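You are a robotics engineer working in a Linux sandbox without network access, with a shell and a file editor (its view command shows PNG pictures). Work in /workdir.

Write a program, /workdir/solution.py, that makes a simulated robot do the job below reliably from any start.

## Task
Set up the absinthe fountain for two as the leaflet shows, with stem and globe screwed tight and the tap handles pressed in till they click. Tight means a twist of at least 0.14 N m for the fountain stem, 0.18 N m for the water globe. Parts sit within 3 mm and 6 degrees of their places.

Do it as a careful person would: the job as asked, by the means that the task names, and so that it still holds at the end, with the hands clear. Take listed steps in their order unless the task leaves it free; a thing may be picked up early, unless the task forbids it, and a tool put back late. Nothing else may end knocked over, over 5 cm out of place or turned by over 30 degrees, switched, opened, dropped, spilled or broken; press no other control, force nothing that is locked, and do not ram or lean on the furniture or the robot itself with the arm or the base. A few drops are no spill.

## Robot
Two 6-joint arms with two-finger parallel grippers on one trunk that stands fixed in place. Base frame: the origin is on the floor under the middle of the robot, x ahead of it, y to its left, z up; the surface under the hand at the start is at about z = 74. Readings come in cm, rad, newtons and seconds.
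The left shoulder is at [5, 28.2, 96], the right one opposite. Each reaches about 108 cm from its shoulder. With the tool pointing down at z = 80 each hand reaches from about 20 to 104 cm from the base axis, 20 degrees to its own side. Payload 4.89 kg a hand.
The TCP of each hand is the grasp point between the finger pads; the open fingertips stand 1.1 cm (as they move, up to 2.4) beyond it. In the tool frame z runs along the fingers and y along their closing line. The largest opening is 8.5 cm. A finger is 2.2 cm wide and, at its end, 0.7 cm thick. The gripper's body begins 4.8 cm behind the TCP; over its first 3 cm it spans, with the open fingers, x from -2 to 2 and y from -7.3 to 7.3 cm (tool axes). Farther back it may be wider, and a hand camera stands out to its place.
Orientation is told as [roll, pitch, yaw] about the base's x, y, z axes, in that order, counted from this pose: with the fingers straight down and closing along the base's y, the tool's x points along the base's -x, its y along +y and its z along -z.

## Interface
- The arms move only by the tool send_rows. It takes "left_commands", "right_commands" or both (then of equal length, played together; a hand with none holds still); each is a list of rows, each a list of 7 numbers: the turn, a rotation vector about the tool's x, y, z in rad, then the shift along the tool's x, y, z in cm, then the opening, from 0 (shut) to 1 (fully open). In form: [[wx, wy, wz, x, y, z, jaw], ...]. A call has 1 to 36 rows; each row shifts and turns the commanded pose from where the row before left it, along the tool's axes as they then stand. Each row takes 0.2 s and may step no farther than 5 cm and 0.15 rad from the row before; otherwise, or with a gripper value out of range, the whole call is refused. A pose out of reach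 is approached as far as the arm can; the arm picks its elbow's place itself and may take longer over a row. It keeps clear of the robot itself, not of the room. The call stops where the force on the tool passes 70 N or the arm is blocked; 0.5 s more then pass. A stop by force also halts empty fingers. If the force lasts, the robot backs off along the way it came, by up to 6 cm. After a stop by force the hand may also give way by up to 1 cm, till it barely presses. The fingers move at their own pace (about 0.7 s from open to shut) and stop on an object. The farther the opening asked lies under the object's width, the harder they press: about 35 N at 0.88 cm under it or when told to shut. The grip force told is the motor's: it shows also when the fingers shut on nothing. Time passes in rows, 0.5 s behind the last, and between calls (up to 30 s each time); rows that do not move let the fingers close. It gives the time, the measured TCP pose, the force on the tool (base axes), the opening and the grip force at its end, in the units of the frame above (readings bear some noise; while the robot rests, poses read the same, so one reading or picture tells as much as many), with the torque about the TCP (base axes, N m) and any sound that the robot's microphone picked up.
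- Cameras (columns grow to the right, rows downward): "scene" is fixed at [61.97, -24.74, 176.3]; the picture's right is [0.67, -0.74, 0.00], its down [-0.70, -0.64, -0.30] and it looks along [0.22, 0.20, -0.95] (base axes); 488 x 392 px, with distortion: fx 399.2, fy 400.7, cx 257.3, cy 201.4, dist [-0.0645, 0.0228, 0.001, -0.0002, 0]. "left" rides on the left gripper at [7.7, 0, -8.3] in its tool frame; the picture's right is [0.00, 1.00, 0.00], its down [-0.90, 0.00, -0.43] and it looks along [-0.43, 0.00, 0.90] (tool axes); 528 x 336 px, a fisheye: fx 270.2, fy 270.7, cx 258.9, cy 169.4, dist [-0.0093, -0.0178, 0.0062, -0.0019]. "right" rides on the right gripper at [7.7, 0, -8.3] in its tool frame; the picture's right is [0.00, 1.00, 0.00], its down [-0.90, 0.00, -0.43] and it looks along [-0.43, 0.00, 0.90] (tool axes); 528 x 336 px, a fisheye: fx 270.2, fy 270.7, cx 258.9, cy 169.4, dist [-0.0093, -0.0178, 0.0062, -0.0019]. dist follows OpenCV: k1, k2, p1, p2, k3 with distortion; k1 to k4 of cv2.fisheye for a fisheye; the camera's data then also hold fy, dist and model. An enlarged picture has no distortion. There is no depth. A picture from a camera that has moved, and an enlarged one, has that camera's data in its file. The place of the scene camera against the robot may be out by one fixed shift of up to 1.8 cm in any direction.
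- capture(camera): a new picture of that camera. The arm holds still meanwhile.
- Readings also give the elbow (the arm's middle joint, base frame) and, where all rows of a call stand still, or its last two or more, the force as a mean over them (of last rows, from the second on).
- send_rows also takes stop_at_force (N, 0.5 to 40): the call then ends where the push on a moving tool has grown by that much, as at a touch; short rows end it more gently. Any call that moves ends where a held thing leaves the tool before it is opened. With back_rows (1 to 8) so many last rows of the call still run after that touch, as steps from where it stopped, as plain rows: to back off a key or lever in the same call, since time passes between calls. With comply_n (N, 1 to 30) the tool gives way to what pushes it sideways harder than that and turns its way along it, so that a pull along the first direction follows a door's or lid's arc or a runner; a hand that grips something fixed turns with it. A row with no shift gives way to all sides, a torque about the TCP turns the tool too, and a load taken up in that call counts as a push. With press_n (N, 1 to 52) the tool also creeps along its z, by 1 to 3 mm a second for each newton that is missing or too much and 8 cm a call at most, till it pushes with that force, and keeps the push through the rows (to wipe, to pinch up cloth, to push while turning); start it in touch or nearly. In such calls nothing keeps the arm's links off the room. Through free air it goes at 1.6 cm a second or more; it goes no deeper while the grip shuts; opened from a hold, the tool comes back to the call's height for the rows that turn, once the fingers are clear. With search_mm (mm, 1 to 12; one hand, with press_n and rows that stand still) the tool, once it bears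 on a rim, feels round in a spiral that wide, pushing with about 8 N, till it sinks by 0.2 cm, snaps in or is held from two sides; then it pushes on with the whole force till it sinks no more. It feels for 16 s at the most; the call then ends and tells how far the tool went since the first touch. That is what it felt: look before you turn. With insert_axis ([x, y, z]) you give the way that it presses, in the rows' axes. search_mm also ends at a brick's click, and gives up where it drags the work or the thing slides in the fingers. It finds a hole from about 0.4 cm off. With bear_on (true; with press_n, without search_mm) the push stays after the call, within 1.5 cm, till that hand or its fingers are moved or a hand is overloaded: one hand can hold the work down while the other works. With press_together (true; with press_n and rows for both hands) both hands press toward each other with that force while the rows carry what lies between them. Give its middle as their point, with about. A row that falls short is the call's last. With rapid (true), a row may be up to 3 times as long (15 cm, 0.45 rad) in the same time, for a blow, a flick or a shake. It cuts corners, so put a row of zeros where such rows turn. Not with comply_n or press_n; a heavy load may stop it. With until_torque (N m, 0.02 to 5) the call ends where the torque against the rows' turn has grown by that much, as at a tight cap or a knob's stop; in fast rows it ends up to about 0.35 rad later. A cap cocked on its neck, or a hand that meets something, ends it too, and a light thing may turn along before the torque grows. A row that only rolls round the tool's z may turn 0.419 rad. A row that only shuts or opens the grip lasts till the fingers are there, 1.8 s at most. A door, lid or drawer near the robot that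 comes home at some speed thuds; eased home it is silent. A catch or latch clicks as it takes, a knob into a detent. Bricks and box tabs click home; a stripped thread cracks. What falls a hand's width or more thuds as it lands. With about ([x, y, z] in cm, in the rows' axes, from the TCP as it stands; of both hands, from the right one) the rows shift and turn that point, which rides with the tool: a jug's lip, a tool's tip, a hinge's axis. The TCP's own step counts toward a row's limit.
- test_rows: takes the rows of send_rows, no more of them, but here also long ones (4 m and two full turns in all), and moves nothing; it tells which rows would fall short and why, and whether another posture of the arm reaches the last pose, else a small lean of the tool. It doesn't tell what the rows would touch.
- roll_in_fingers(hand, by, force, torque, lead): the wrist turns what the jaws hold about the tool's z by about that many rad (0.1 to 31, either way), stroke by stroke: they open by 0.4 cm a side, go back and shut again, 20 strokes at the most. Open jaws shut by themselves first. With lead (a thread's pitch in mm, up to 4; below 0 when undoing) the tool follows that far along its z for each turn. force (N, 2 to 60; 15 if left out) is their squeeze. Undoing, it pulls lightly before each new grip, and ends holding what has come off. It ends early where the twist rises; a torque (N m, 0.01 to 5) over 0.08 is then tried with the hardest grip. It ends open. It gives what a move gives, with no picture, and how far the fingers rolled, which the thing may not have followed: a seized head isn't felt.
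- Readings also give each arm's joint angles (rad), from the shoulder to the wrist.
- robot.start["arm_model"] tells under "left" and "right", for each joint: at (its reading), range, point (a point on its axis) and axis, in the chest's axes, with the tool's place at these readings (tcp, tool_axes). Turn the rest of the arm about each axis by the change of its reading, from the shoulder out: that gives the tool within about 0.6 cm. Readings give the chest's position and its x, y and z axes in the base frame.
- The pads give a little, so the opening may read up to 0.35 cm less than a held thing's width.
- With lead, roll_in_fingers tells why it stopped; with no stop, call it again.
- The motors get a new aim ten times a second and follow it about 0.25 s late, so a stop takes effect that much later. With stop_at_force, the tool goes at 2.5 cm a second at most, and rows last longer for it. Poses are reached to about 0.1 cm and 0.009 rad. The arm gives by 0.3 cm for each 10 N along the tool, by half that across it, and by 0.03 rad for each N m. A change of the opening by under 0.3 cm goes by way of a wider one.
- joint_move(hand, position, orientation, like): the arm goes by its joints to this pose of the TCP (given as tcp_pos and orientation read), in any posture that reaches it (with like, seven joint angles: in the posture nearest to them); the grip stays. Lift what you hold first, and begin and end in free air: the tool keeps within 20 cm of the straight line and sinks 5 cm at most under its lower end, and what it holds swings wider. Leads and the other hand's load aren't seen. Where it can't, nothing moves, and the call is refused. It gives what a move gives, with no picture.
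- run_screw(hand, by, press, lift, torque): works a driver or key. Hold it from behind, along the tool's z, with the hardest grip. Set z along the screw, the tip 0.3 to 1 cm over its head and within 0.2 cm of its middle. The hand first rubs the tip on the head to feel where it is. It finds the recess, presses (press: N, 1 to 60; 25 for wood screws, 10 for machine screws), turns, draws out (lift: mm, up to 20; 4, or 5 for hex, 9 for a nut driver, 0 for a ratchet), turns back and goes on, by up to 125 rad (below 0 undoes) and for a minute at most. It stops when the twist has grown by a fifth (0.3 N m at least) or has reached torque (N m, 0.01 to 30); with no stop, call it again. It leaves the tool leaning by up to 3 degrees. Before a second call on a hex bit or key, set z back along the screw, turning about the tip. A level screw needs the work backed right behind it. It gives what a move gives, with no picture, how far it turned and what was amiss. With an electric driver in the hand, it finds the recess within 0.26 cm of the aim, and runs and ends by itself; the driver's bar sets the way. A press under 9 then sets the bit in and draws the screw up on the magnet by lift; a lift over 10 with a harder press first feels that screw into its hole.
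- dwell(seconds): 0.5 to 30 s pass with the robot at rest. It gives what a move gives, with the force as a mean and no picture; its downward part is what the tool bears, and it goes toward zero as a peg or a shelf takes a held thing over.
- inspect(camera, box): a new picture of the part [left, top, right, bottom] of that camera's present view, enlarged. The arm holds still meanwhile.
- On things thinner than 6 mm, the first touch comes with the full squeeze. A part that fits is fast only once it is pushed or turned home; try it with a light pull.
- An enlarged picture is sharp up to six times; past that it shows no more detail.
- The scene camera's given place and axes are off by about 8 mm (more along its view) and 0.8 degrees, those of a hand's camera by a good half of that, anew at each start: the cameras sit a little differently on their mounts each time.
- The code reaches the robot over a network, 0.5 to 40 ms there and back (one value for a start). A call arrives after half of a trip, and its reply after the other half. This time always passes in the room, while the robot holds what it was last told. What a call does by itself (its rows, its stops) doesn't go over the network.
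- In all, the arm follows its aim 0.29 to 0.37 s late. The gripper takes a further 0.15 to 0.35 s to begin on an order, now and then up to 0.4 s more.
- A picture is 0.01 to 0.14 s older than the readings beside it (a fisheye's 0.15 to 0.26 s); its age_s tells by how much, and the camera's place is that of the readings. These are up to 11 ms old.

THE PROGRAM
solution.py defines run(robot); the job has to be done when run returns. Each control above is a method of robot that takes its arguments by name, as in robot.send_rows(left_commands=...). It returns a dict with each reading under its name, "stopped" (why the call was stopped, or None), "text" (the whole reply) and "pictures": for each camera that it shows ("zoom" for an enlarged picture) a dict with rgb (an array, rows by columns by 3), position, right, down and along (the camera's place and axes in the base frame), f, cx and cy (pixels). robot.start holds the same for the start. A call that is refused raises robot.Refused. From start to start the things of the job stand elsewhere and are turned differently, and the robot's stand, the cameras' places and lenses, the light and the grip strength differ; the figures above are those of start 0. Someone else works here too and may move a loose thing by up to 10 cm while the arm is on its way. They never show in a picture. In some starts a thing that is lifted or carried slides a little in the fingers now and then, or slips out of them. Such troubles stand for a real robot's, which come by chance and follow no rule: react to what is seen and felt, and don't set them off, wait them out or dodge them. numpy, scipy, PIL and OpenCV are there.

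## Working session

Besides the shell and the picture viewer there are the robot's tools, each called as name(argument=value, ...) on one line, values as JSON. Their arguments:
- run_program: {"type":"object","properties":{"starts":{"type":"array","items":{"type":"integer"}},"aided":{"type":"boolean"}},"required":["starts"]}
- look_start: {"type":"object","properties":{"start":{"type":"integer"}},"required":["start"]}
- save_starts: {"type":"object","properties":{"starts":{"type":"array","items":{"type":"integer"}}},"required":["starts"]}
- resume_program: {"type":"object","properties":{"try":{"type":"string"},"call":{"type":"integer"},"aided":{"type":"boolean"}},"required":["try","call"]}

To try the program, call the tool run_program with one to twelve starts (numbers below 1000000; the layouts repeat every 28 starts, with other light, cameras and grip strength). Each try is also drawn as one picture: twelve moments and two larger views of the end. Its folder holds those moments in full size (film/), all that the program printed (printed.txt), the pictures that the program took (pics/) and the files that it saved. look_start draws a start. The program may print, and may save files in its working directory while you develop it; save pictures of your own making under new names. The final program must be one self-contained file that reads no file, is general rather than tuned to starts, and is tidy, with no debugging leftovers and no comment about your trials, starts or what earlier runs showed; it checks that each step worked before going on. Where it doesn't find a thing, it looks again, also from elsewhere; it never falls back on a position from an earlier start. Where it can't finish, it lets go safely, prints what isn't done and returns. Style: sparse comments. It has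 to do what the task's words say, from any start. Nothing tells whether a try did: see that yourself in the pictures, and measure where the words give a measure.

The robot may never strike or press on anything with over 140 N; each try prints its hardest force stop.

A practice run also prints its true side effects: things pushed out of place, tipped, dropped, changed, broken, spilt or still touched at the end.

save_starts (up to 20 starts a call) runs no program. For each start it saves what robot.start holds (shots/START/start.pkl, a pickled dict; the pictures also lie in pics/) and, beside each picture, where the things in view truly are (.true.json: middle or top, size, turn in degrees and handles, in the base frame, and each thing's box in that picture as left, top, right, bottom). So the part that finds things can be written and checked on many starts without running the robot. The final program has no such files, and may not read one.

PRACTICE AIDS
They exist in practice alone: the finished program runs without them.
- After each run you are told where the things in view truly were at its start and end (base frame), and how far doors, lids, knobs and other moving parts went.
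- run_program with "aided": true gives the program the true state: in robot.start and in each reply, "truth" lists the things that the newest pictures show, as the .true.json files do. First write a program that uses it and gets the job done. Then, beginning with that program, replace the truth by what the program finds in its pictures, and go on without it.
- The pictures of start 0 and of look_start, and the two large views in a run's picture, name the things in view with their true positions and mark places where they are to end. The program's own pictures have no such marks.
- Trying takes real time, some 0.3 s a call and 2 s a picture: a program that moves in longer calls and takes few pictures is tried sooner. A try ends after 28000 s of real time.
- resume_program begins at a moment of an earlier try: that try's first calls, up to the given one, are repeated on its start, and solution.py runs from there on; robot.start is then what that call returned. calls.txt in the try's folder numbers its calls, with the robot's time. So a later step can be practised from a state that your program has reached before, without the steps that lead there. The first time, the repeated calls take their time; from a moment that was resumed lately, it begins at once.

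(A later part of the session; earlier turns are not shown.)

run_program(starts=[32,60,39,40,41,42], aided=true)

```text
start 32: the program ran to its end; ended at 1531 s after 789 calls; force stops 0; side effects: none; picture: runs/026_start32/film.png
truly, at the start (base frame, cm): fountain base middle [83.0, -8.0, 76.6], turned -180.0 degrees; tap crossbar middle [92.9, 5.8, 75.1], turned 159.0 degrees; ice basket middle [75.4, 4.6, 75.9], turned -22.0 degrees; fountain lid middle [72.2, -19.8, 76.0], turned -71.0 degrees; absinthe glass middle [62.6, -11.8, 79.3], turned -1.0 degrees; slotted spoon middle [62.6, 12.8, 75.3], turned 171.0 degrees; sugar cube middle [84.6, -18.3, 74.8], turned 102.0 degrees; absinthe glass middle [48.7, -10.1, 79.3], turned -154.0 degrees; slotted spoon middle [61.5, 6.1, 75.3], turned 171.0 degrees; sugar cube middle [80.1, -20.6, 74.8], turned 131.0 degrees; fountain stem middle [106.5, -10.4, 84.3], turned -89.0 degrees; tap handle middle [96.5, 14.5, 75.9], turned 149.0 degrees; tap handle middle [86.7, 14.2, 75.9], turned -32.0 degrees; water globe middle [104.6, -29.7, 80.7], turned 85.0 degrees; leaflet middle [75.9, -37.2, 87.3], turned 178.0 degrees; spoon rest middle [61.8, 9.5, 74.6], turned 171.0 degrees
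truly, at the end (base frame, cm): fountain base middle [83.1, -8.0, 76.6], turned 180.0 degrees; tap crossbar middle [83.1, -8.0, 94.1], turned 176.0 degrees; ice basket middle [83.2, -8.0, 107.7], turned -58.0 degrees; fountain lid middle [83.2, -7.9, 110.9], turned -131.0 degrees; absinthe glass middle [92.8, -8.2, 81.1], turned -17.0 degrees; slotted spoon middle [73.4, -5.3, 86.5], turned 90.0 degrees; sugar cube middle [73.4, -8.0, 87.4], turned 88.0 degrees; absinthe glass middle [73.4, -8.0, 81.1], turned 143.0 degrees; slotted spoon middle [92.8, -5.6, 86.5], turned 91.0 degrees; sugar cube middle [92.8, -8.3, 87.4], turned 0.0 degrees; fountain stem middle [83.1, -8.0, 87.2], turned -69.0 degrees; tap handle middle [76.7, -7.6, 95.5], turned 176.0 degrees; tap handle middle [89.5, -8.4, 95.5], turned -5.0 degrees; water globe middle [83.1, -8.0, 102.0], turned -176.0 degrees
At the sugar: the sugar was not between the fingers as planned
The fountain is set up.

start 60: the program ran to its end; ended at 1423 s after 747 calls; force stops 0; side effects: none; picture: runs/026_start60/film.png
truly, at the start (base frame, cm): fountain base middle [83.0, -8.0, 76.6], turned 180.0 degrees; tap crossbar middle [92.9, 5.8, 75.1], turned 159.0 degrees; ice basket middle [75.4, 4.5, 75.9], turned -22.0 degrees; fountain lid middle [72.2, -19.9, 76.0], turned -71.0 degrees; absinthe glass middle [62.6, -11.8, 79.3], turned -1.0 degrees; slotted spoon middle [62.6, 12.8, 75.3], turned 171.0 degrees; sugar cube middle [84.6, -18.3, 74.8], turned 102.0 degrees; absinthe glass middle [48.7, -10.1, 79.3], turned -154.0 degrees; slotted spoon middle [61.5, 6.1, 75.3], turned 171.0 degrees; sugar cube middle [80.1, -20.6, 74.8], turned 131.0 degrees; fountain stem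 middle [106.5, -10.5, 84.3], turned -89.0 degrees; tap handle middle [96.5, 14.5, 75.9], turned 149.0 degrees; tap handle middle [86.7, 14.2, 75.9], turned -32.0 degrees; water globe middle [104.6, -29.7, 80.7], turned 85.0 degrees; leaflet middle [75.9, -37.2, 87.3], turned 178.0 degrees; spoon rest middle [61.8, 9.5, 74.6], turned 171.0 degrees
truly, at the end (base frame, cm): fountain base middle [83.0, -8.3, 76.6], turned 179.0 degrees; tap crossbar middle [83.0, -8.2, 94.1], turned 175.0 degrees; ice basket middle [83.1, -8.2, 107.7], turned -54.0 degrees; fountain lid middle [83.0, -8.1, 110.9], turned -132.0 degrees; absinthe glass middle [92.6, -8.4, 81.1], turned -37.0 degrees; slotted spoon middle [73.3, -5.5, 86.5], turned 89.0 degrees; sugar cube middle [92.7, -8.6, 87.4], turned 88.0 degrees; absinthe glass middle [73.3, -8.1, 81.1], turned 156.0 degrees; slotted spoon middle [92.6, -5.7, 86.5], turned 89.0 degrees; sugar cube middle [73.3, -8.1, 87.4], turned 179.0 degrees; fountain stem middle [83.0, -8.3, 87.2], turned -25.0 degrees; tap handle middle [76.6, -7.7, 95.5], turned 175.0 degrees; tap handle middle [89.4, -8.8, 95.5], turned -6.0 degrees; water globe middle [83.0, -8.3, 102.0], turned 172.0 degrees
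The fountain is set up.

start 39: the program ran to its end; ended at 1429 s after 752 calls; force stops 0; side effects: none; picture: runs/026_start39/film.png
truly, at the start (base frame, cm): fountain base middle [78.5, 10.6, 76.6], turned -135.0 degrees; tap crossbar middle [82.7, -2.6, 75.1], turned -128.0 degrees; ice basket middle [46.4, -11.3, 75.9], turned 75.0 degrees; fountain lid middle [56.0, -5.0, 76.0], turned 120.0 degrees; absinthe glass middle [57.8, 14.9, 79.3], turned -27.0 degrees; slotted spoon middle [46.8, 7.5, 75.3], turned -138.0 degrees; sugar cube middle [65.9, -1.9, 74.8], turned -117.0 degrees; absinthe glass middle [60.4, -14.5, 79.3], turned -76.0 degrees; slotted spoon middle [51.4, 2.4, 75.3], turned -138.0 degrees; sugar cube middle [55.9, -25.9, 74.8], turned -115.0 degrees; fountain stem middle [98.2, 34.3, 84.3], turned -57.0 degrees; tap handle middle [83.2, 35.9, 75.9], turned -52.0 degrees; tap handle middle [82.9, 30.3, 75.9], turned 61.0 degrees; water globe middle [106.3, 19.8, 81.9], turned -142.0 degrees; drying block middle [84.7, 44.0, 75.0], turned -135.0 degrees; spoon rest middle [48.9, 4.8, 74.6], turned -138.0 degrees
truly, at the end (base frame, cm): fountain base middle [78.5, 10.6, 76.6], turned -136.0 degrees; tap crossbar middle [78.5, 10.6, 94.1], turned -140.0 degrees; ice basket middle [78.4, 10.6, 107.7], turned -15.0 degrees; fountain lid middle [78.4, 10.6, 110.9], turned 42.0 degrees; absinthe glass middle [85.4, 17.3, 81.1], turned -137.0 degrees; slotted spoon middle [69.8, 5.8, 86.5], turned 135.0 degrees; sugar cube middle [85.5, 17.4, 87.4], turned 134.0 degrees; absinthe glass middle [71.6, 3.9, 81.1], turned -80.0 degrees; slotted spoon middle [83.6, 19.4, 86.5], turned 134.0 degrees; sugar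 cube middle [71.6, 4.1, 87.4], turned 45.0 degrees; fountain stem middle [78.5, 10.6, 87.2], turned -34.0 degrees; tap handle middle [73.6, 6.5, 95.5], turned 41.0 degrees; tap handle middle [83.4, 14.8, 95.5], turned 40.0 degrees; water globe middle [78.5, 10.6, 102.0], turned -121.0 degrees
At the glass: the glass is no longer where it was seen
The fountain is set up.

start 40: the program ran to its end; ended at 1591 s after 767 calls; force stops 0; side effects: none; picture: runs/026_start40/film.png
truly, at the start (base frame, cm): fountain base middle [83.6, 0.3, 76.6], turned -90.0 degrees; tap crossbar middle [62.2, 13.1, 75.1], turned 95.0 degrees; ice basket middle [76.3, -23.0, 75.9], turned -74.0 degrees; fountain lid middle [71.1, 2.1, 76.0], turned 11.0 degrees; absinthe glass middle [91.4, -27.2, 79.3], turned -168.0 degrees; slotted spoon middle [62.1, -23.3, 75.3], turned -88.0 degrees; sugar cube middle [94.6, -17.7, 74.8], turned 164.0 degrees; absinthe glass middle [95.5, -7.7, 79.3], turned -105.0 degrees; slotted spoon middle [68.9, -23.1, 75.3], turned -88.0 degrees; sugar cube middle [73.8, -16.8, 74.8], turned 111.0 degrees; fountain stem middle [79.9, 31.6, 84.3], turned -2.0 degrees; tap handle middle [74.5, 12.5, 75.9], turned -113.0 degrees; tap handle middle [69.4, 29.1, 75.9], turned -16.0 degrees; water globe middle [92.2, 39.2, 80.7], turned -57.0 degrees; drying block middle [63.8, 31.0, 75.0], turned -90.0 degrees; spoon rest middle [65.5, -23.5, 74.6], turned -88.0 degrees
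truly, at the end (base frame, cm): fountain base middle [83.5, 0.2, 76.6], turned -90.0 degrees; tap crossbar middle [83.5, 0.2, 94.1], turned 84.0 degrees; ice basket middle [83.5, 0.2, 107.7], turned -60.0 degrees; fountain lid middle [83.5, 0.2, 110.9], turned -69.0 degrees; absinthe glass middle [83.5, -9.4, 81.1], turned -136.0 degrees; slotted spoon middle [80.8, -9.4, 86.5], turned 179.0 degrees; sugar cube middle [83.4, -9.5, 87.4], turned -179.0 degrees; absinthe glass middle [83.5, 10.0, 81.1], turned 180.0 degrees; slotted spoon middle [80.9, 10.0, 86.5], turned 180.0 degrees; sugar cube middle [83.6, 10.0, 87.4], turned -3.0 degrees; fountain stem middle [83.5, 0.2, 87.2], turned 51.0 degrees; tap handle middle [84.2, 6.5, 95.5], turned 85.0 degrees; tap handle middle [82.8, -6.2, 95.5], turned 83.0 degrees; water globe middle [83.5, 0.2, 102.0], turned -54.0 degrees
At the handle: the handle slipped out of the fingers
At the lid: the lid was not between the fingers as planned
The fountain is set up.

start 41: the program ran to its end; ended at 1563 s after 764 calls; force stops 0; side effects: none; picture: runs/026_start41/film.png
truly, at the start (base frame, cm): fountain base middle [87.5, 5.8, 76.6], turned 84.0 degrees; tap crossbar middle [67.0, 11.2, 75.1], turned -84.0 degrees; ice basket middle [65.3, -5.4, 75.9], turned 140.0 degrees; fountain lid middle [75.7, -5.7, 76.0], turned 12.0 degrees; absinthe glass middle [83.4, -17.6, 79.3], turned 63.0 degrees; slotted spoon middle [66.6, -26.5, 75.3], turned -76.0 degrees; sugar cube middle [93.2, -17.3, 74.8], turned 106.0 degrees; absinthe glass middle [83.7, -30.7, 79.3], turned 93.0 degrees; slotted spoon middle [73.2, -24.8, 75.3], turned -76.0 degrees; sugar cube middle [75.0, 13.2,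 74.8], turned -18.0 degrees; fountain stem middle [77.4, 28.2, 84.3], turned 15.0 degrees; tap handle middle [60.7, 16.0, 75.9], turned 38.0 degrees; tap handle middle [59.2, 21.7, 75.9], turned 39.0 degrees; water globe middle [76.1, 37.4, 80.7], turned -139.0 degrees; drying block middle [63.8, 31.0, 75.0], turned -90.0 degrees; spoon rest middle [70.0, -25.9, 74.6], turned -76.0 degrees
truly, at the end (base frame, cm): fountain base middle [87.6, 5.7, 76.6], turned 84.0 degrees; tap crossbar middle [87.7, 5.7, 94.1], turned 79.0 degrees; ice basket middle [87.7, 5.6, 107.7], turned 123.0 degrees; fountain lid middle [87.6, 5.5, 110.9], turned -76.0 degrees; absinthe glass middle [88.7, 15.2, 81.1], turned 8.0 degrees; slotted spoon middle [89.3, -4.2, 86.5], turned -6.0 degrees; sugar cube middle [86.7, -3.9, 87.4], turned 174.0 degrees; absinthe glass middle [86.6, -3.9, 81.1], turned 138.0 degrees; slotted spoon middle [91.3, 15.0, 86.5], turned -6.0 degrees; sugar cube middle [88.6, 15.3, 87.4], turned -6.0 degrees; fountain stem middle [87.6, 5.7, 87.2], turned 77.0 degrees; tap handle middle [88.8, 12.0, 95.5], turned -100.0 degrees; tap handle middle [86.5, -0.6, 95.5], turned 80.0 degrees; water globe middle [87.6, 5.7, 102.0], turned -131.0 degrees
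At the lid: the lid was not between the fingers as planned
The fountain is set up.

start 42: the program ran to its end; ended at 1313 s after 673 calls; force stops 0; side effects: none; picture: runs/026_start42/film.png
truly, at the start (base frame, cm): fountain base middle [75.0, -7.6, 76.6], turned -180.0 degrees; tap crossbar middle [69.7, -17.0, 75.1], turned -2.0 degrees; ice basket middle [71.5, 7.1, 75.9], turned -78.0 degrees; fountain lid middle [82.2, 10.0, 76.0], turned 125.0 degrees; absinthe glass middle [54.0, -13.1, 79.3], turned 70.0 degrees; slotted spoon middle [55.0, 12.5, 75.3], turned 178.0 degrees; sugar cube middle [50.6, 0.8, 74.8], turned -129.0 degrees; absinthe glass middle [42.7, -12.9, 79.3], turned -70.0 degrees; slotted spoon middle [54.8, 5.7, 75.3], turned 178.0 degrees; sugar cube middle [39.4, -0.8, 74.8], turned 74.0 degrees; fountain stem middle [104.3, -10.1, 84.3], turned -119.0 degrees; tap handle middle [93.5, 14.1, 75.9], turned 59.0 degrees; tap handle middle [93.0, 1.1, 76.2], turned -55.0 degrees; water globe middle [99.0, -23.7, 81.9], turned -165.0 degrees; leaflet middle [54.9, -35.3, 87.3], turned -171.0 degrees; spoon rest middle [54.7, 9.1, 74.6], turned 178.0 degrees
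truly, at the end (base frame, cm): fountain base middle [74.9, -7.7, 76.6], turned -180.0 degrees; tap crossbar middle [74.9, -7.7, 94.1], turned -1.0 degrees; ice basket middle [75.0, -7.8, 107.7], turned -157.0 degrees; fountain lid middle [74.9, -7.8, 110.9], turned 73.0 degrees; absinthe glass middle [84.6, -7.7, 81.1], turned 53.0 degrees; slotted spoon middle [65.1, -5.2, 86.5], turned 91.0 degrees; sugar cube middle [84.6, -7.8, 87.4], turned 91.0 degrees; absinthe glass middle [65.2, -7.8, 81.1], turned -134.0 degrees; slotted spoon middle [84.6, -5.1, 86.5], turned 91.0 degrees; sugar cube middle [65.3, -7.8, 87.4], turned -3.0 degrees; fountain stem middle [74.9, -7.7, 87.2], turned -87.0 degrees; tap handle middle [68.5, -7.6, 95.5], turned 0.0 degrees; water globe middle [74.9, -7.7, 102.0], turned -79.0 degrees
At the spoon: the fingers met something on their way to the spoon
The fountain is set up.
```

```bash
cd /workdir && cat src/*.py > solution.py; R=$(ls runs | tail -1 | cut -d_ -f1); for d in runs/${R}_*; do echo == $d; grep -h "NUDGE\|CHECK bar\|twists\|TROUBLE\|BUG\|turn_back" $d/dbg.txt | cut -c1-200; done; python tools/score.py $(ls runs | grep ^$R)
```

```text
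== runs/026_start32
[161 385s] < twists [0.0, 0.15, 0.19, 0.24]
[205 464s] < CHECK bar seen True done True miss [0.0, 0.0, 0.0] [0.0, 0.0, 0.1]
[284 599s] < CHECK bar seen True done True miss [0.0, 0.0, 0.0] [0.0, 0.0, -1.1]
[360 824s] < twists [0.0, 0.14, 0.18, 0.26]
[371 842s] < CHECK bar seen True done False miss [0.01, 0.02, 0.12] [0.0, -0.0, -3.8]
[373 851s] > turn_back
[381 864s] NUDGE -1.9 0.27 {'base': 180.0, 'crossbar': 175.0, 'stem': -70.0, 'globe': -173.0}
[383 865s] NUDGE -1.9 0.26 {'base': 180.0, 'crossbar': 174.0, 'stem': -72.0, 'globe': -174.0}
[385 866s] NUDGE -1.9 0.24 {'base': 180.0, 'crossbar': 172.0, 'stem': -73.0, 'globe': -176.0}
[387 867s] NUDGE -1.9 0.22 {'base': 180.0, 'crossbar': 170.0, 'stem': -75.0, 'globe': -178.0}
[389 868s] NUDGE -1.9 0.28 {'base': 180.0, 'crossbar': 170.0, 'stem': -75.0, 'globe': -180.0}
[391 869s] NUDGE -1.9 0.33 {'base': 180.0, 'crossbar': 170.0, 'stem': -75.0, 'globe': 179.0}
[394 872s] < CHECK bar seen True done False miss [0.02, -0.02, 0.08] [0.7, 1.9, -4.9]
[396 874s] NUDGE 1.6 -0.25 {'base': 180.0, 'crossbar': 171.0, 'stem': -74.0, 'globe': 179.0}
[398 875s] NUDGE 1.6 -0.29 {'base': 180.0, 'crossbar': 172.0, 'stem': -73.0, 'globe': -179.0}
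[400 876s] NUDGE 1.6 -0.26 {'base': 180.0, 'crossbar': 174.0, 'stem': -71.0, 'globe': -178.0}
[404 881s] < CHECK bar seen True done True miss [0.0, 0.0, 0.0] [0.0, 0.0, -1.8]
[414 898s] < CHECK bar seen True done False miss [-0.03, -0.06, 0.09] [0.6, 0.0, -6.0]
[416 906s] > turn_back
[425 920s] NUDGE -1.9 0.22 {'base': 180.0, 'crossbar': 172.0, 'stem': -73.0, 'globe': -179.0}
[427 921s] NUDGE -1.9 0.24 {'base': 180.0, 'crossbar': 171.0, 'stem': -75.0, 'globe': 179.0}
[429 922s] NUDGE -1.9 0.36 {'base': 180.0, 'crossbar': 170.0, 'stem': -75.0, 'globe': 178.0}
[432 926s] < CHECK bar seen True done False miss [0.03, -0.04, 0.07] [1.0, 1.3, -8.0]
[434 928s] NUDGE 2.0 -0.29 {'base': 180.0, 'crossbar': 170.0, 'stem': -75.0, 'globe': 178.0}
[436 928s] NUDGE 2.0 -0.24 {'base': 180.0, 'crossbar': 172.0, 'stem': -73.0, 'globe': -180.0}
[438 929s] NUDGE 2.0 -0.24 {'base': 180.0, 'crossbar': 174.0, 'stem': -71.0, 'globe': -178.0}
[440 930s] NUDGE 2.0 -0.22 {'base': 180.0, 'crossbar': 176.0, 'stem': -69.0, 'globe': -176.0}
[444 936s] < CHECK bar seen True done True miss [0.0, 0.0, 0.0] [0.0, 0.0, -2.0]
[454 952s] < CHECK bar seen True done True miss [0.0, 0.0, 0.0] [0.0, 0.0, -3.5]
[670 1339s] TROUBLE sugar the sugar was not between the fingers as planned
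[757 1507s] < CHECK bar seen True done True miss [0.0, 0.0, 0.0] [0.0, 0.0, -3.7]
== runs/026_start39
[107 278s] < twists [0.0, 0.21, 0.23]
[152 356s] < CHECK bar seen True done True miss [0.0, 0.0, 0.0] [0.0, 0.0, -0.4]
[298 703s] < twists [0.0, 0.21, 0.24, 0.25, 0.28]
[309 720s] < CHECK bar seen True done False miss [-0.03, 0.04, 0.02] [0.6, -0.3, -3.4]
[311 727s] > turn_back
[319 739s] NUDGE -1.9 0.23 {'base': -136.0, 'crossbar': -141.0, 'stem': -36.0, 'globe': -117.0}
[321 740s] NUDGE -1.9 0.22 {'base': -136.0, 'crossbar': -143.0, 'stem': -37.0, 'globe': -119.0}
[323 741s] NUDGE -1.9 0.25 {'base': -136.0, 'crossbar': -144.0, 'stem': -39.0, 'globe': -121.0}
[325 742s] NUDGE -1.9 0.29 {'base': -136.0, 'crossbar': -144.0, 'stem': -39.0, 'globe': -123.0}
[327 743s] NUDGE -1.9 0.34 {'base': -136.0, 'crossbar': -144.0, 'stem': -39.0, 'globe': -125.0}
[330 747s] < CHECK bar seen True done False miss [-0.01, -0.01, 0.01] [-0.2, 0.4, -4.1]
[332 748s] NUDGE 1.4 -0.26 {'base': -136.0, 'crossbar': -144.0, 'stem': -38.0, 'globe': -124.0}
[334 749s] NUDGE 1.4 -0.26 {'base': -136.0, 'crossbar': -143.0, 'stem': -37.0, 'globe': -123.0}
[336 750s] NUDGE 1.4 -0.25 {'base': -136.0, 'crossbar': -141.0, 'stem': -36.0, 'globe': -121.0}
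[340 756s] < CHECK bar seen True done True miss [0.0, 0.0, 0.0] [0.0, 0.0, -1.4]
[350 771s] < CHECK bar seen True done False miss [-0.01, 0.02, 0.04] [0.5, -0.1, -4.5]
[352 779s] > turn_back
[359 790s] NUDGE -1.9 0.24 {'base': -136.0, 'crossbar': -142.0, 'stem': -37.0, 'globe': -123.0}
[361 791s] NUDGE -1.9 0.26 {'base': -136.0, 'crossbar': -144.0, 'stem': -39.0, 'globe': -125.0}
[363 792s] NUDGE -1.9 0.41 {'base': -136.0, 'crossbar': -145.0, 'stem': -39.0, 'globe': -126.0}
[366 796s] < CHECK bar seen True done False miss [0.04, 0.11, 0.25] [2.4, -0.2, -7.8]
[368 798s] NUDGE 2.0 -0.25 {'base': -136.0, 'crossbar': -144.0, 'stem': -38.0, 'globe': -126.0}
[370 798s] NUDGE 2.0 -0.25 {'base': -136.0, 'crossbar': -142.0, 'stem': -36.0, 'globe': -123.0}
[372 799s] NUDGE 2.0 -0.26 {'base': -136.0, 'crossbar': -140.0, 'stem': -34.0, 'globe': -122.0}
[374 800s] NUDGE 2.0 -0.22 {'base': -136.0, 'crossbar': -138.0, 'stem': -32.0, 'globe': -120.0}
[378 806s] < CHECK bar seen True done True miss [0.0, 0.0, 0.0] [0.0, 0.0, -2.7]
[398 843s] < twists [0.0, 0.27]
[409 859s] < CHECK bar seen True done True miss [0.0, 0.0, 0.0] [0.0, 0.0, -4.1]
[486 987s] TROUBLE glass the glass is no longer where it was seen
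[730 1423s] < CHECK bar seen True done True miss [0.0, 0.0, 0.0] [0.0, 0.0, -4.4]
== runs/026_start40
[101 277s] < twists [0.0, 0.2, 0.19, 0.24]
[141 351s] < CHECK bar seen True done True miss [0.0, 0.0, 0.0] [0.0, 0.0, -0.3]
[186 437s] TROUBLE handle the handle slipped out of the fingers
[306 790s] < twists [0.0, 0.17, 0.18, 0.23, 0.26]
[317 808s] < CHECK bar seen True done False miss [-0.01, -0.04, 0.03] [-0.2, 0.2, -3.4]
[319 817s] > turn_back
[326 828s] NUDGE -1.9 0.26 {'base': -90.0, 'crossbar': 85.0, 'stem': 53.0, 'globe': -48.0}
[328 830s] NUDGE -1.9 0.27 {'base': -90.0, 'crossbar': 83.0, 'stem': 51.0, 'globe': -50.0}
[330 830s] NUDGE -1.9 0.27 {'base': -90.0, 'crossbar': 81.0, 'stem': 49.0, 'globe': -52.0}
[332 831s] NUDGE -1.9 0.28 {'base': -90.0, 'crossbar': 81.0, 'stem': 49.0, 'globe': -54.0}
[334 832s] NUDGE -1.9 0.38 {'base': -90.0, 'crossbar': 81.0, 'stem': 49.0, 'globe': -56.0}
[337 836s] < CHECK bar seen True done False miss [-0.01, -0.01, -0.05] [-0.3, 0.5, -3.9]
[339 838s] NUDGE 1.9 -0.3 {'base': -90.0, 'crossbar': 83.0, 'stem': 50.0, 'globe': -55.0}
[341 839s] NUDGE 1.9 -0.24 {'base': -90.0, 'crossbar': 84.0, 'stem': 52.0, 'globe': -53.0}
[345 844s] < CHECK bar seen True done True miss [0.0, 0.0, 0.0] [0.0, 0.0, -0.4]
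[355 861s] < CHECK bar seen True done False miss [-0.02, -0.04, 0.07] [0.5, -0.5, -2.7]
[357 870s] > turn_back
[364 882s] NUDGE -1.9 0.22 {'base': -90.0, 'crossbar': 82.0, 'stem': 50.0, 'globe': -55.0}
[366 883s] NUDGE -1.9 0.34 {'base': -90.0, 'crossbar': 81.0, 'stem': 49.0, 'globe': -56.0}
[369 887s] < CHECK bar seen True done True miss [0.0, 0.0, 0.0] [0.0, 0.0, -3.5]
[371 889s] NUDGE 1.7 -0.24 {'base': -90.0, 'crossbar': 82.0, 'stem': 50.0, 'globe': -56.0}
[373 890s] NUDGE 1.7 -0.23 {'base': -90.0, 'crossbar': 84.0, 'stem': 51.0, 'globe': -54.0}
[377 896s] < CHECK bar seen True done True miss [0.0, 0.0, 0.0] [0.0, 0.0, -1.0]
[387 912s] < CHECK bar seen True done True miss [0.0, 0.0, 0.0] [0.0, 0.0, -2.3]
[439 1012s] TROUBLE lid the lid was not between the fingers as planned
[735 1570s] < CHECK bar seen True done False miss [-0.01, -0.06, 0.02] [-0.0, -0.3, -6.4]
[765 1583s] < CHECK bar seen True done True miss [0.0, 0.0, 0.0] [0.0, 0.0, -4.3]
== runs/026_start41
[105 288s] < twists [0.0, 0.16, 0.18, 0.17, 0.24]
[145 367s] < CHECK bar seen True done True miss [0.0, 0.0, 0.0] [0.0, 0.0, -0.7]
[294 746s] < twists [0.0, 0.13, 0.18, 0.23, 0.26]
[305 764s] < CHECK bar seen True done False miss [0.01, 0.03, 0.08] [0.4, 0.0, -4.5]
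[307 773s] > turn_back
[315 786s] NUDGE -1.9 0.27 {'base': 84.0, 'crossbar': 78.0, 'stem': 75.0, 'globe': -130.0}
[317 787s] NUDGE -1.9 0.26 {'base': 84.0, 'crossbar': 76.0, 'stem': 73.0, 'globe': -132.0}
[319 788s] NUDGE -1.9 0.22 {'base': 84.0, 'crossbar': 74.0, 'stem': 72.0, 'globe': -134.0}
[321 789s] NUDGE -1.9 0.29 {'base': 84.0, 'crossbar': 73.0, 'stem': 70.0, 'globe': -135.0}
[323 790s] NUDGE -1.9 0.34 {'base': 84.0, 'crossbar': 73.0, 'stem': 70.0, 'globe': -137.0}
[326 794s] < CHECK bar seen True done False miss [-0.03, 0.06, 0.0] [0.6, -0.3, -3.0]
[328 796s] NUDGE 1.5 -0.25 {'base': 84.0, 'crossbar': 73.0, 'stem': 71.0, 'globe': -137.0}
[330 797s] NUDGE 1.5 -0.27 {'base': 84.0, 'crossbar': 75.0, 'stem': 72.0, 'globe': -135.0}
[334 803s] < CHECK bar seen True done False miss [-0.02, -0.02, 0.08] [-0.6, -0.2, -10.5]
[354 845s] < twists [0.0, 0.27]
[365 864s] < CHECK bar seen True done False miss [-0.02, 0.02, 0.1] [0.2, 0.5, -10.6]
[367 873s] > turn_back
[374 885s] NUDGE -1.9 0.35 {'base': 84.0, 'crossbar': 73.0, 'stem': 70.0, 'globe': -138.0}
[377 889s] < CHECK bar seen True done False miss [0.03, 0.07, -0.01] [-0.3, 0.4, -11.8]
[379 891s] NUDGE 2.0 -0.23 {'base': 84.0, 'crossbar': 74.0, 'stem': 71.0, 'globe': -137.0}
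[381 892s] NUDGE 2.0 -0.22 {'base': 84.0, 'crossbar': 76.0, 'stem': 73.0, 'globe': -135.0}
[383 893s] NUDGE 2.0 -0.26 {'base': 84.0, 'crossbar': 77.0, 'stem': 75.0, 'globe': -133.0}
[385 894s] NUDGE 2.0 -0.22 {'base': 84.0, 'crossbar': 79.0, 'stem': 77.0, 'globe': -131.0}
[389 900s] < CHECK bar seen True done True miss [-0.0, -0.0, 0.0] [0.0, 0.0, -4.9]
[399 917s] < CHECK bar seen True done True miss [0.0, 0.0, 0.0] [0.0, 0.0, -4.7]
[454 1020s] TROUBLE lid the lid was not between the fingers as planned
[742 1556s] < CHECK bar seen True done True miss [0.0, 0.0, 0.0] [0.0, 0.0, -4.9]
== runs/026_start42
[108 283s] < twists [0.0, 0.24]
[159 372s] < CHECK bar seen True done True miss [0.0, 0.0, 0.0] [0.0, 0.0, 0.3]
[300 708s] < twists [0.0, 0.22, 0.2, 0.22, 0.24, 0.25, 0.27]
[311 726s] < CHECK bar seen True done False miss [0.02, -0.05, 0.05] [0.1, 1.1, -3.9]
[313 735s] > turn_back
[321 748s] NUDGE -1.9 0.3 {'base': -180.0, 'crossbar': -6.0, 'stem': -92.0, 'globe': -84.0}
[324 751s] < CHECK bar seen True done False miss [-0.01, -0.02, 0.04] [1.0, -0.0, -6.5]
[326 752s] NUDGE 1.6 -0.26 {'base': -180.0, 'crossbar': -6.0, 'stem': -92.0, 'globe': -84.0}
[328 753s] NUDGE 1.6 -0.26 {'base': -180.0, 'crossbar': -4.0, 'stem': -90.0, 'globe': -82.0}
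[330 754s] NUDGE 1.6 -0.28 {'base': -180.0, 'crossbar': -3.0, 'stem': -89.0, 'globe': -81.0}
[332 755s] NUDGE 1.6 -0.28 {'base': -180.0, 'crossbar': -1.0, 'stem': -87.0, 'globe': -79.0}
[336 760s] < CHECK bar seen True done True miss [0.0, 0.0, 0.0] [0.0, 0.0, -1.7]
[346 775s] < CHECK bar seen True done True miss [0.0, 0.0, 0.0] [0.0, 0.0, -1.5]
[562 1147s] TROUBLE spoon the fingers met something on their way to the spoon
[651 1308s] < CHECK bar seen True done True miss [0.0, 0.0, 0.0] [0.0, 0.0, -2.1]
== runs/026_start60
[153 377s] < twists [0.0, 0.14, 0.23]
[211 479s] < CHECK bar seen True done True miss [0.0, 0.0, 0.0] [0.0, 0.0, 0.4]
[357 824s] < twists [0.0, 0.16, 0.2, 0.26]
[368 843s] < CHECK bar seen True done False miss [-0.1, 0.02, 0.08] [0.9, 0.1, -3.2]
[370 851s] > turn_back
[378 864s] NUDGE -1.9 0.24 {'base': 179.0, 'crossbar': 175.0, 'stem': -25.0, 'globe': 176.0}
[380 865s] NUDGE -1.9 0.24 {'base': 179.0, 'crossbar': 174.0, 'stem': -26.0, 'globe': 174.0}
[382 866s] NUDGE -1.9 0.25 {'base': 179.0, 'crossbar': 172.0, 'stem': -28.0, 'globe': 173.0}
[384 867s] NUDGE -1.9 0.26 {'base': 179.0, 'crossbar': 170.0, 'stem': -30.0, 'globe': 170.0}
[386 868s] NUDGE -1.9 0.28 {'base': 179.0, 'crossbar': 168.0, 'stem': -32.0, 'globe': 169.0}
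[388 869s] NUDGE -1.9 0.33 {'base': 179.0, 'crossbar': 168.0, 'stem': -32.0, 'globe': 167.0}
[391 872s] < CHECK bar seen True done False miss [-0.04, -0.05, 0.1] [1.6, 0.0, -11.1]
[393 874s] NUDGE 2.0 -0.26 {'base': 179.0, 'crossbar': 169.0, 'stem': -31.0, 'globe': 168.0}
[395 875s] NUDGE 2.0 -0.27 {'base': 179.0, 'crossbar': 171.0, 'stem': -29.0, 'globe': 170.0}
[397 876s] NUDGE 2.0 -0.19 {'base': 179.0, 'crossbar': 173.0, 'stem': -26.0, 'globe': 172.0}
[399 876s] NUDGE 2.0 -0.25 {'base': 179.0, 'crossbar': 175.0, 'stem': -24.0, 'globe': 174.0}
[403 882s] < CHECK bar seen True done False miss [-0.07, -0.01, 0.07] [1.2, -0.3, -3.7]
[413 898s] < CHECK bar seen True done False miss [-0.08, 0.03, 0.08] [1.3, -0.0, -3.6]
[415 906s] > turn_back
[422 918s] NUDGE -1.9 0.24 {'base': 179.0, 'crossbar': 174.0, 'stem': -26.0, 'globe': 173.0}
[424 919s] NUDGE -1.9 0.27 {'base': 179.0, 'crossbar': 173.0, 'stem': -27.0, 'globe': 171.0}
[426 920s] NUDGE -1.9 0.24 {'base': 179.0, 'crossbar': 170.0, 'stem': -29.0, 'globe': 169.0}
[428 921s] NUDGE -1.9 0.26 {'base': 179.0, 'crossbar': 169.0, 'stem': -31.0, 'globe': 167.0}
[430 922s] NUDGE -1.9 0.35 {'base': 179.0, 'crossbar': 168.0, 'stem': -32.0, 'globe': 166.0}
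[433 926s] < CHECK bar seen True done False miss [-0.09, -0.05, 0.11] [1.4, -2.3, -14.5]
[435 927s] NUDGE 2.0 -0.24 {'base': 179.0, 'crossbar': 169.0, 'stem': -31.0, 'globe': 166.0}
[437 928s] NUDGE 2.0 -0.24 {'base': 179.0, 'crossbar': 171.0, 'stem': -28.0, 'globe': 169.0}
[439 929s] NUDGE 2.0 -0.27 {'base': 179.0, 'crossbar': 173.0, 'stem': -27.0, 'globe': 170.0}
[441 930s] NUDGE 2.0 -0.26 {'base': 179.0, 'crossbar': 175.0, 'stem': -25.0, 'globe': 172.0}
[445 936s] < CHECK bar seen True done True miss [0.0, 0.0, 0.0] [0.0, 0.0, -4.6]
[455 952s] < CHECK bar seen True done True miss [0.0, 0.0, 0.0] [0.0, 0.0, -4.1]
[715 1401s] < CHECK bar seen True done True miss [0.0, 0.0, 0.0] [0.0, 0.0, -4.6]
026_start32                            026_start39                            026_start40                            026_start41                         
stem    0.00  0.00  0.00 |0.00    0 0   stem    0.00  0.00  0.00 |0.00    0 0   stem    0.00  0.00  0.00 |0.00    0 0   stem    0.00  0.00  0.00 |0.00    0 0
crossb  0.00  0.00  0.00 |0.00   -4 0   crossb  0.00  0.00  0.00 |0.00   -4 0   crossb  0.00  0.00  0.00 |0.00   -6 0   crossb  0.01 -0.10  0.00 |0.10   -5 0
handle -0.00  0.40  0.00 |0.40!  -5 0   handle -0.04  0.38  0.00 |0.38!  -4 0   handle  0.10  0.70  0.00 |0.71!  -5 0   handle  0.02  0.44  0.00 |0.44!  -4 0
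handle -0.00 -0.40  0.00 |0.40!  -4 0   handle -0.03 -0.45  0.00 |0.46!  -3 0   handle  0.00 -0.70  0.00 |0.70!  -7 0   handle -0.01 -0.53  0.00 |0.53!  -4 0
globe   0.00  0.00  0.00 |0.00    0 0   globe   0.00  0.00  0.00 |0.00    0 0   globe   0.00  0.00  0.00 |0.00    0 0   globe   0.00  0.00  0.00 |0.00    0 0
basket -0.10 -0.00  0.00 |0.10    0 0   basket  0.07 -0.07  0.00 |0.10    0 0   basket  0.00  0.00  0.00 |0.00    0 0   basket -0.09 -0.11  0.00 |0.14    0 0
lid    -0.10 -0.10  0.00 |0.14    0 0   lid     0.07 -0.07  0.00 |0.10    0 0   lid     0.00  0.00  0.00 |0.00    0 0   lid    -0.20 -0.02  0.00 |0.20    0 0
glass  -0.00  0.20  0.00 |0.20    0 0   glass   0.08 -0.03  0.00 |0.09    0 0   glass  -0.10  0.00  0.00 |0.10    0 0   glass   0.05 -0.01  0.00 |0.05    0 0
glass  -0.00  0.00  0.00 |0.00    0 0   glass  -0.08  0.03  0.00 |0.09    0 0   glass  -0.10 -0.00  0.00 |0.10    0 0   glass  -0.14 -0.10  0.00 |0.17    0 0
spoon  -0.00  0.25  0.00 |0.25    1 0   spoon  -0.08 -0.14  0.00 |0.16    0 0   spoon  -0.10  0.05  0.00 |0.11    0 0   spoon   0.03 -0.08  0.00 |0.08    0 0
spoon  -0.00 -0.05  0.00 |0.05    0 0   spoon  -0.11  0.06  0.00 |0.12    1 0   spoon  -0.10 -0.05  0.00 |0.11   -1 0   spoon  -0.06 -0.06  0.00 |0.09    0 0
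cube   -0.00  0.30  0.00 |0.30!   0 0   cube   -0.06 -0.03  0.00 |0.07    0 0   cube   -0.10  0.10  0.00 |0.14   -3 0   cube    0.06 -0.11  0.00 |0.12    0 0
cube   -0.00  0.00  0.00 |0.00   -2 0   cube   -0.22 -0.12  0.00 |0.25!   1 0   cube    0.00 -0.10  0.00 |0.10    1 0   cube   -0.05  0.01  0.00 |0.05    0 0
026_start42                            026_start60                         
stem    0.00  0.00  0.00 |0.00    0 0   stem    0.00  0.00  0.00 |0.00    0 0
crossb  0.00  0.00  0.00 |0.00   -1 0   crossb  0.00 -0.10  0.00 |0.10   -4 0
handle  0.00  0.10  0.00 |0.10   -2 0   handle -0.01  0.39  0.00 |0.39!  -5 0
handle  0.00 -0.10  0.00 |0.10    0 0   handle  0.01 -0.49  0.00 |0.49!  -4 0
globe   0.00  0.00  0.00 |0.00    0 0   globe   0.00  0.00  0.00 |0.00    0 0
basket -0.10  0.10  0.00 |0.14    0 0   basket -0.10 -0.10  0.00 |0.14    0 0
lid     0.00  0.10  0.00 |0.10    0 0   lid     0.00 -0.20  0.00 |0.20    0 0
glass   0.00  0.00  0.00 |0.00    0 0   glass   0.10 -0.07  0.00 |0.12    0 0
glass   0.00  0.10  0.00 |0.10    0 0   glass   0.00 -0.03  0.00 |0.03    0 0
spoon   0.00  0.05  0.00 |0.05    1 0   spoon   0.15 -0.12  0.00 |0.19    0 0
spoon   0.10  0.15  0.00 |0.18    1 0   spoon   0.05  0.02  0.00 |0.05    0 0
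cube    0.00  0.10  0.00 |0.10    1 0   cube   -0.00  0.13  0.00 |0.13   -1 0
cube   -0.10  0.10  0.00 |0.14   -3 0   cube    0.00 -0.03  0.00 |0.03    0 0
```

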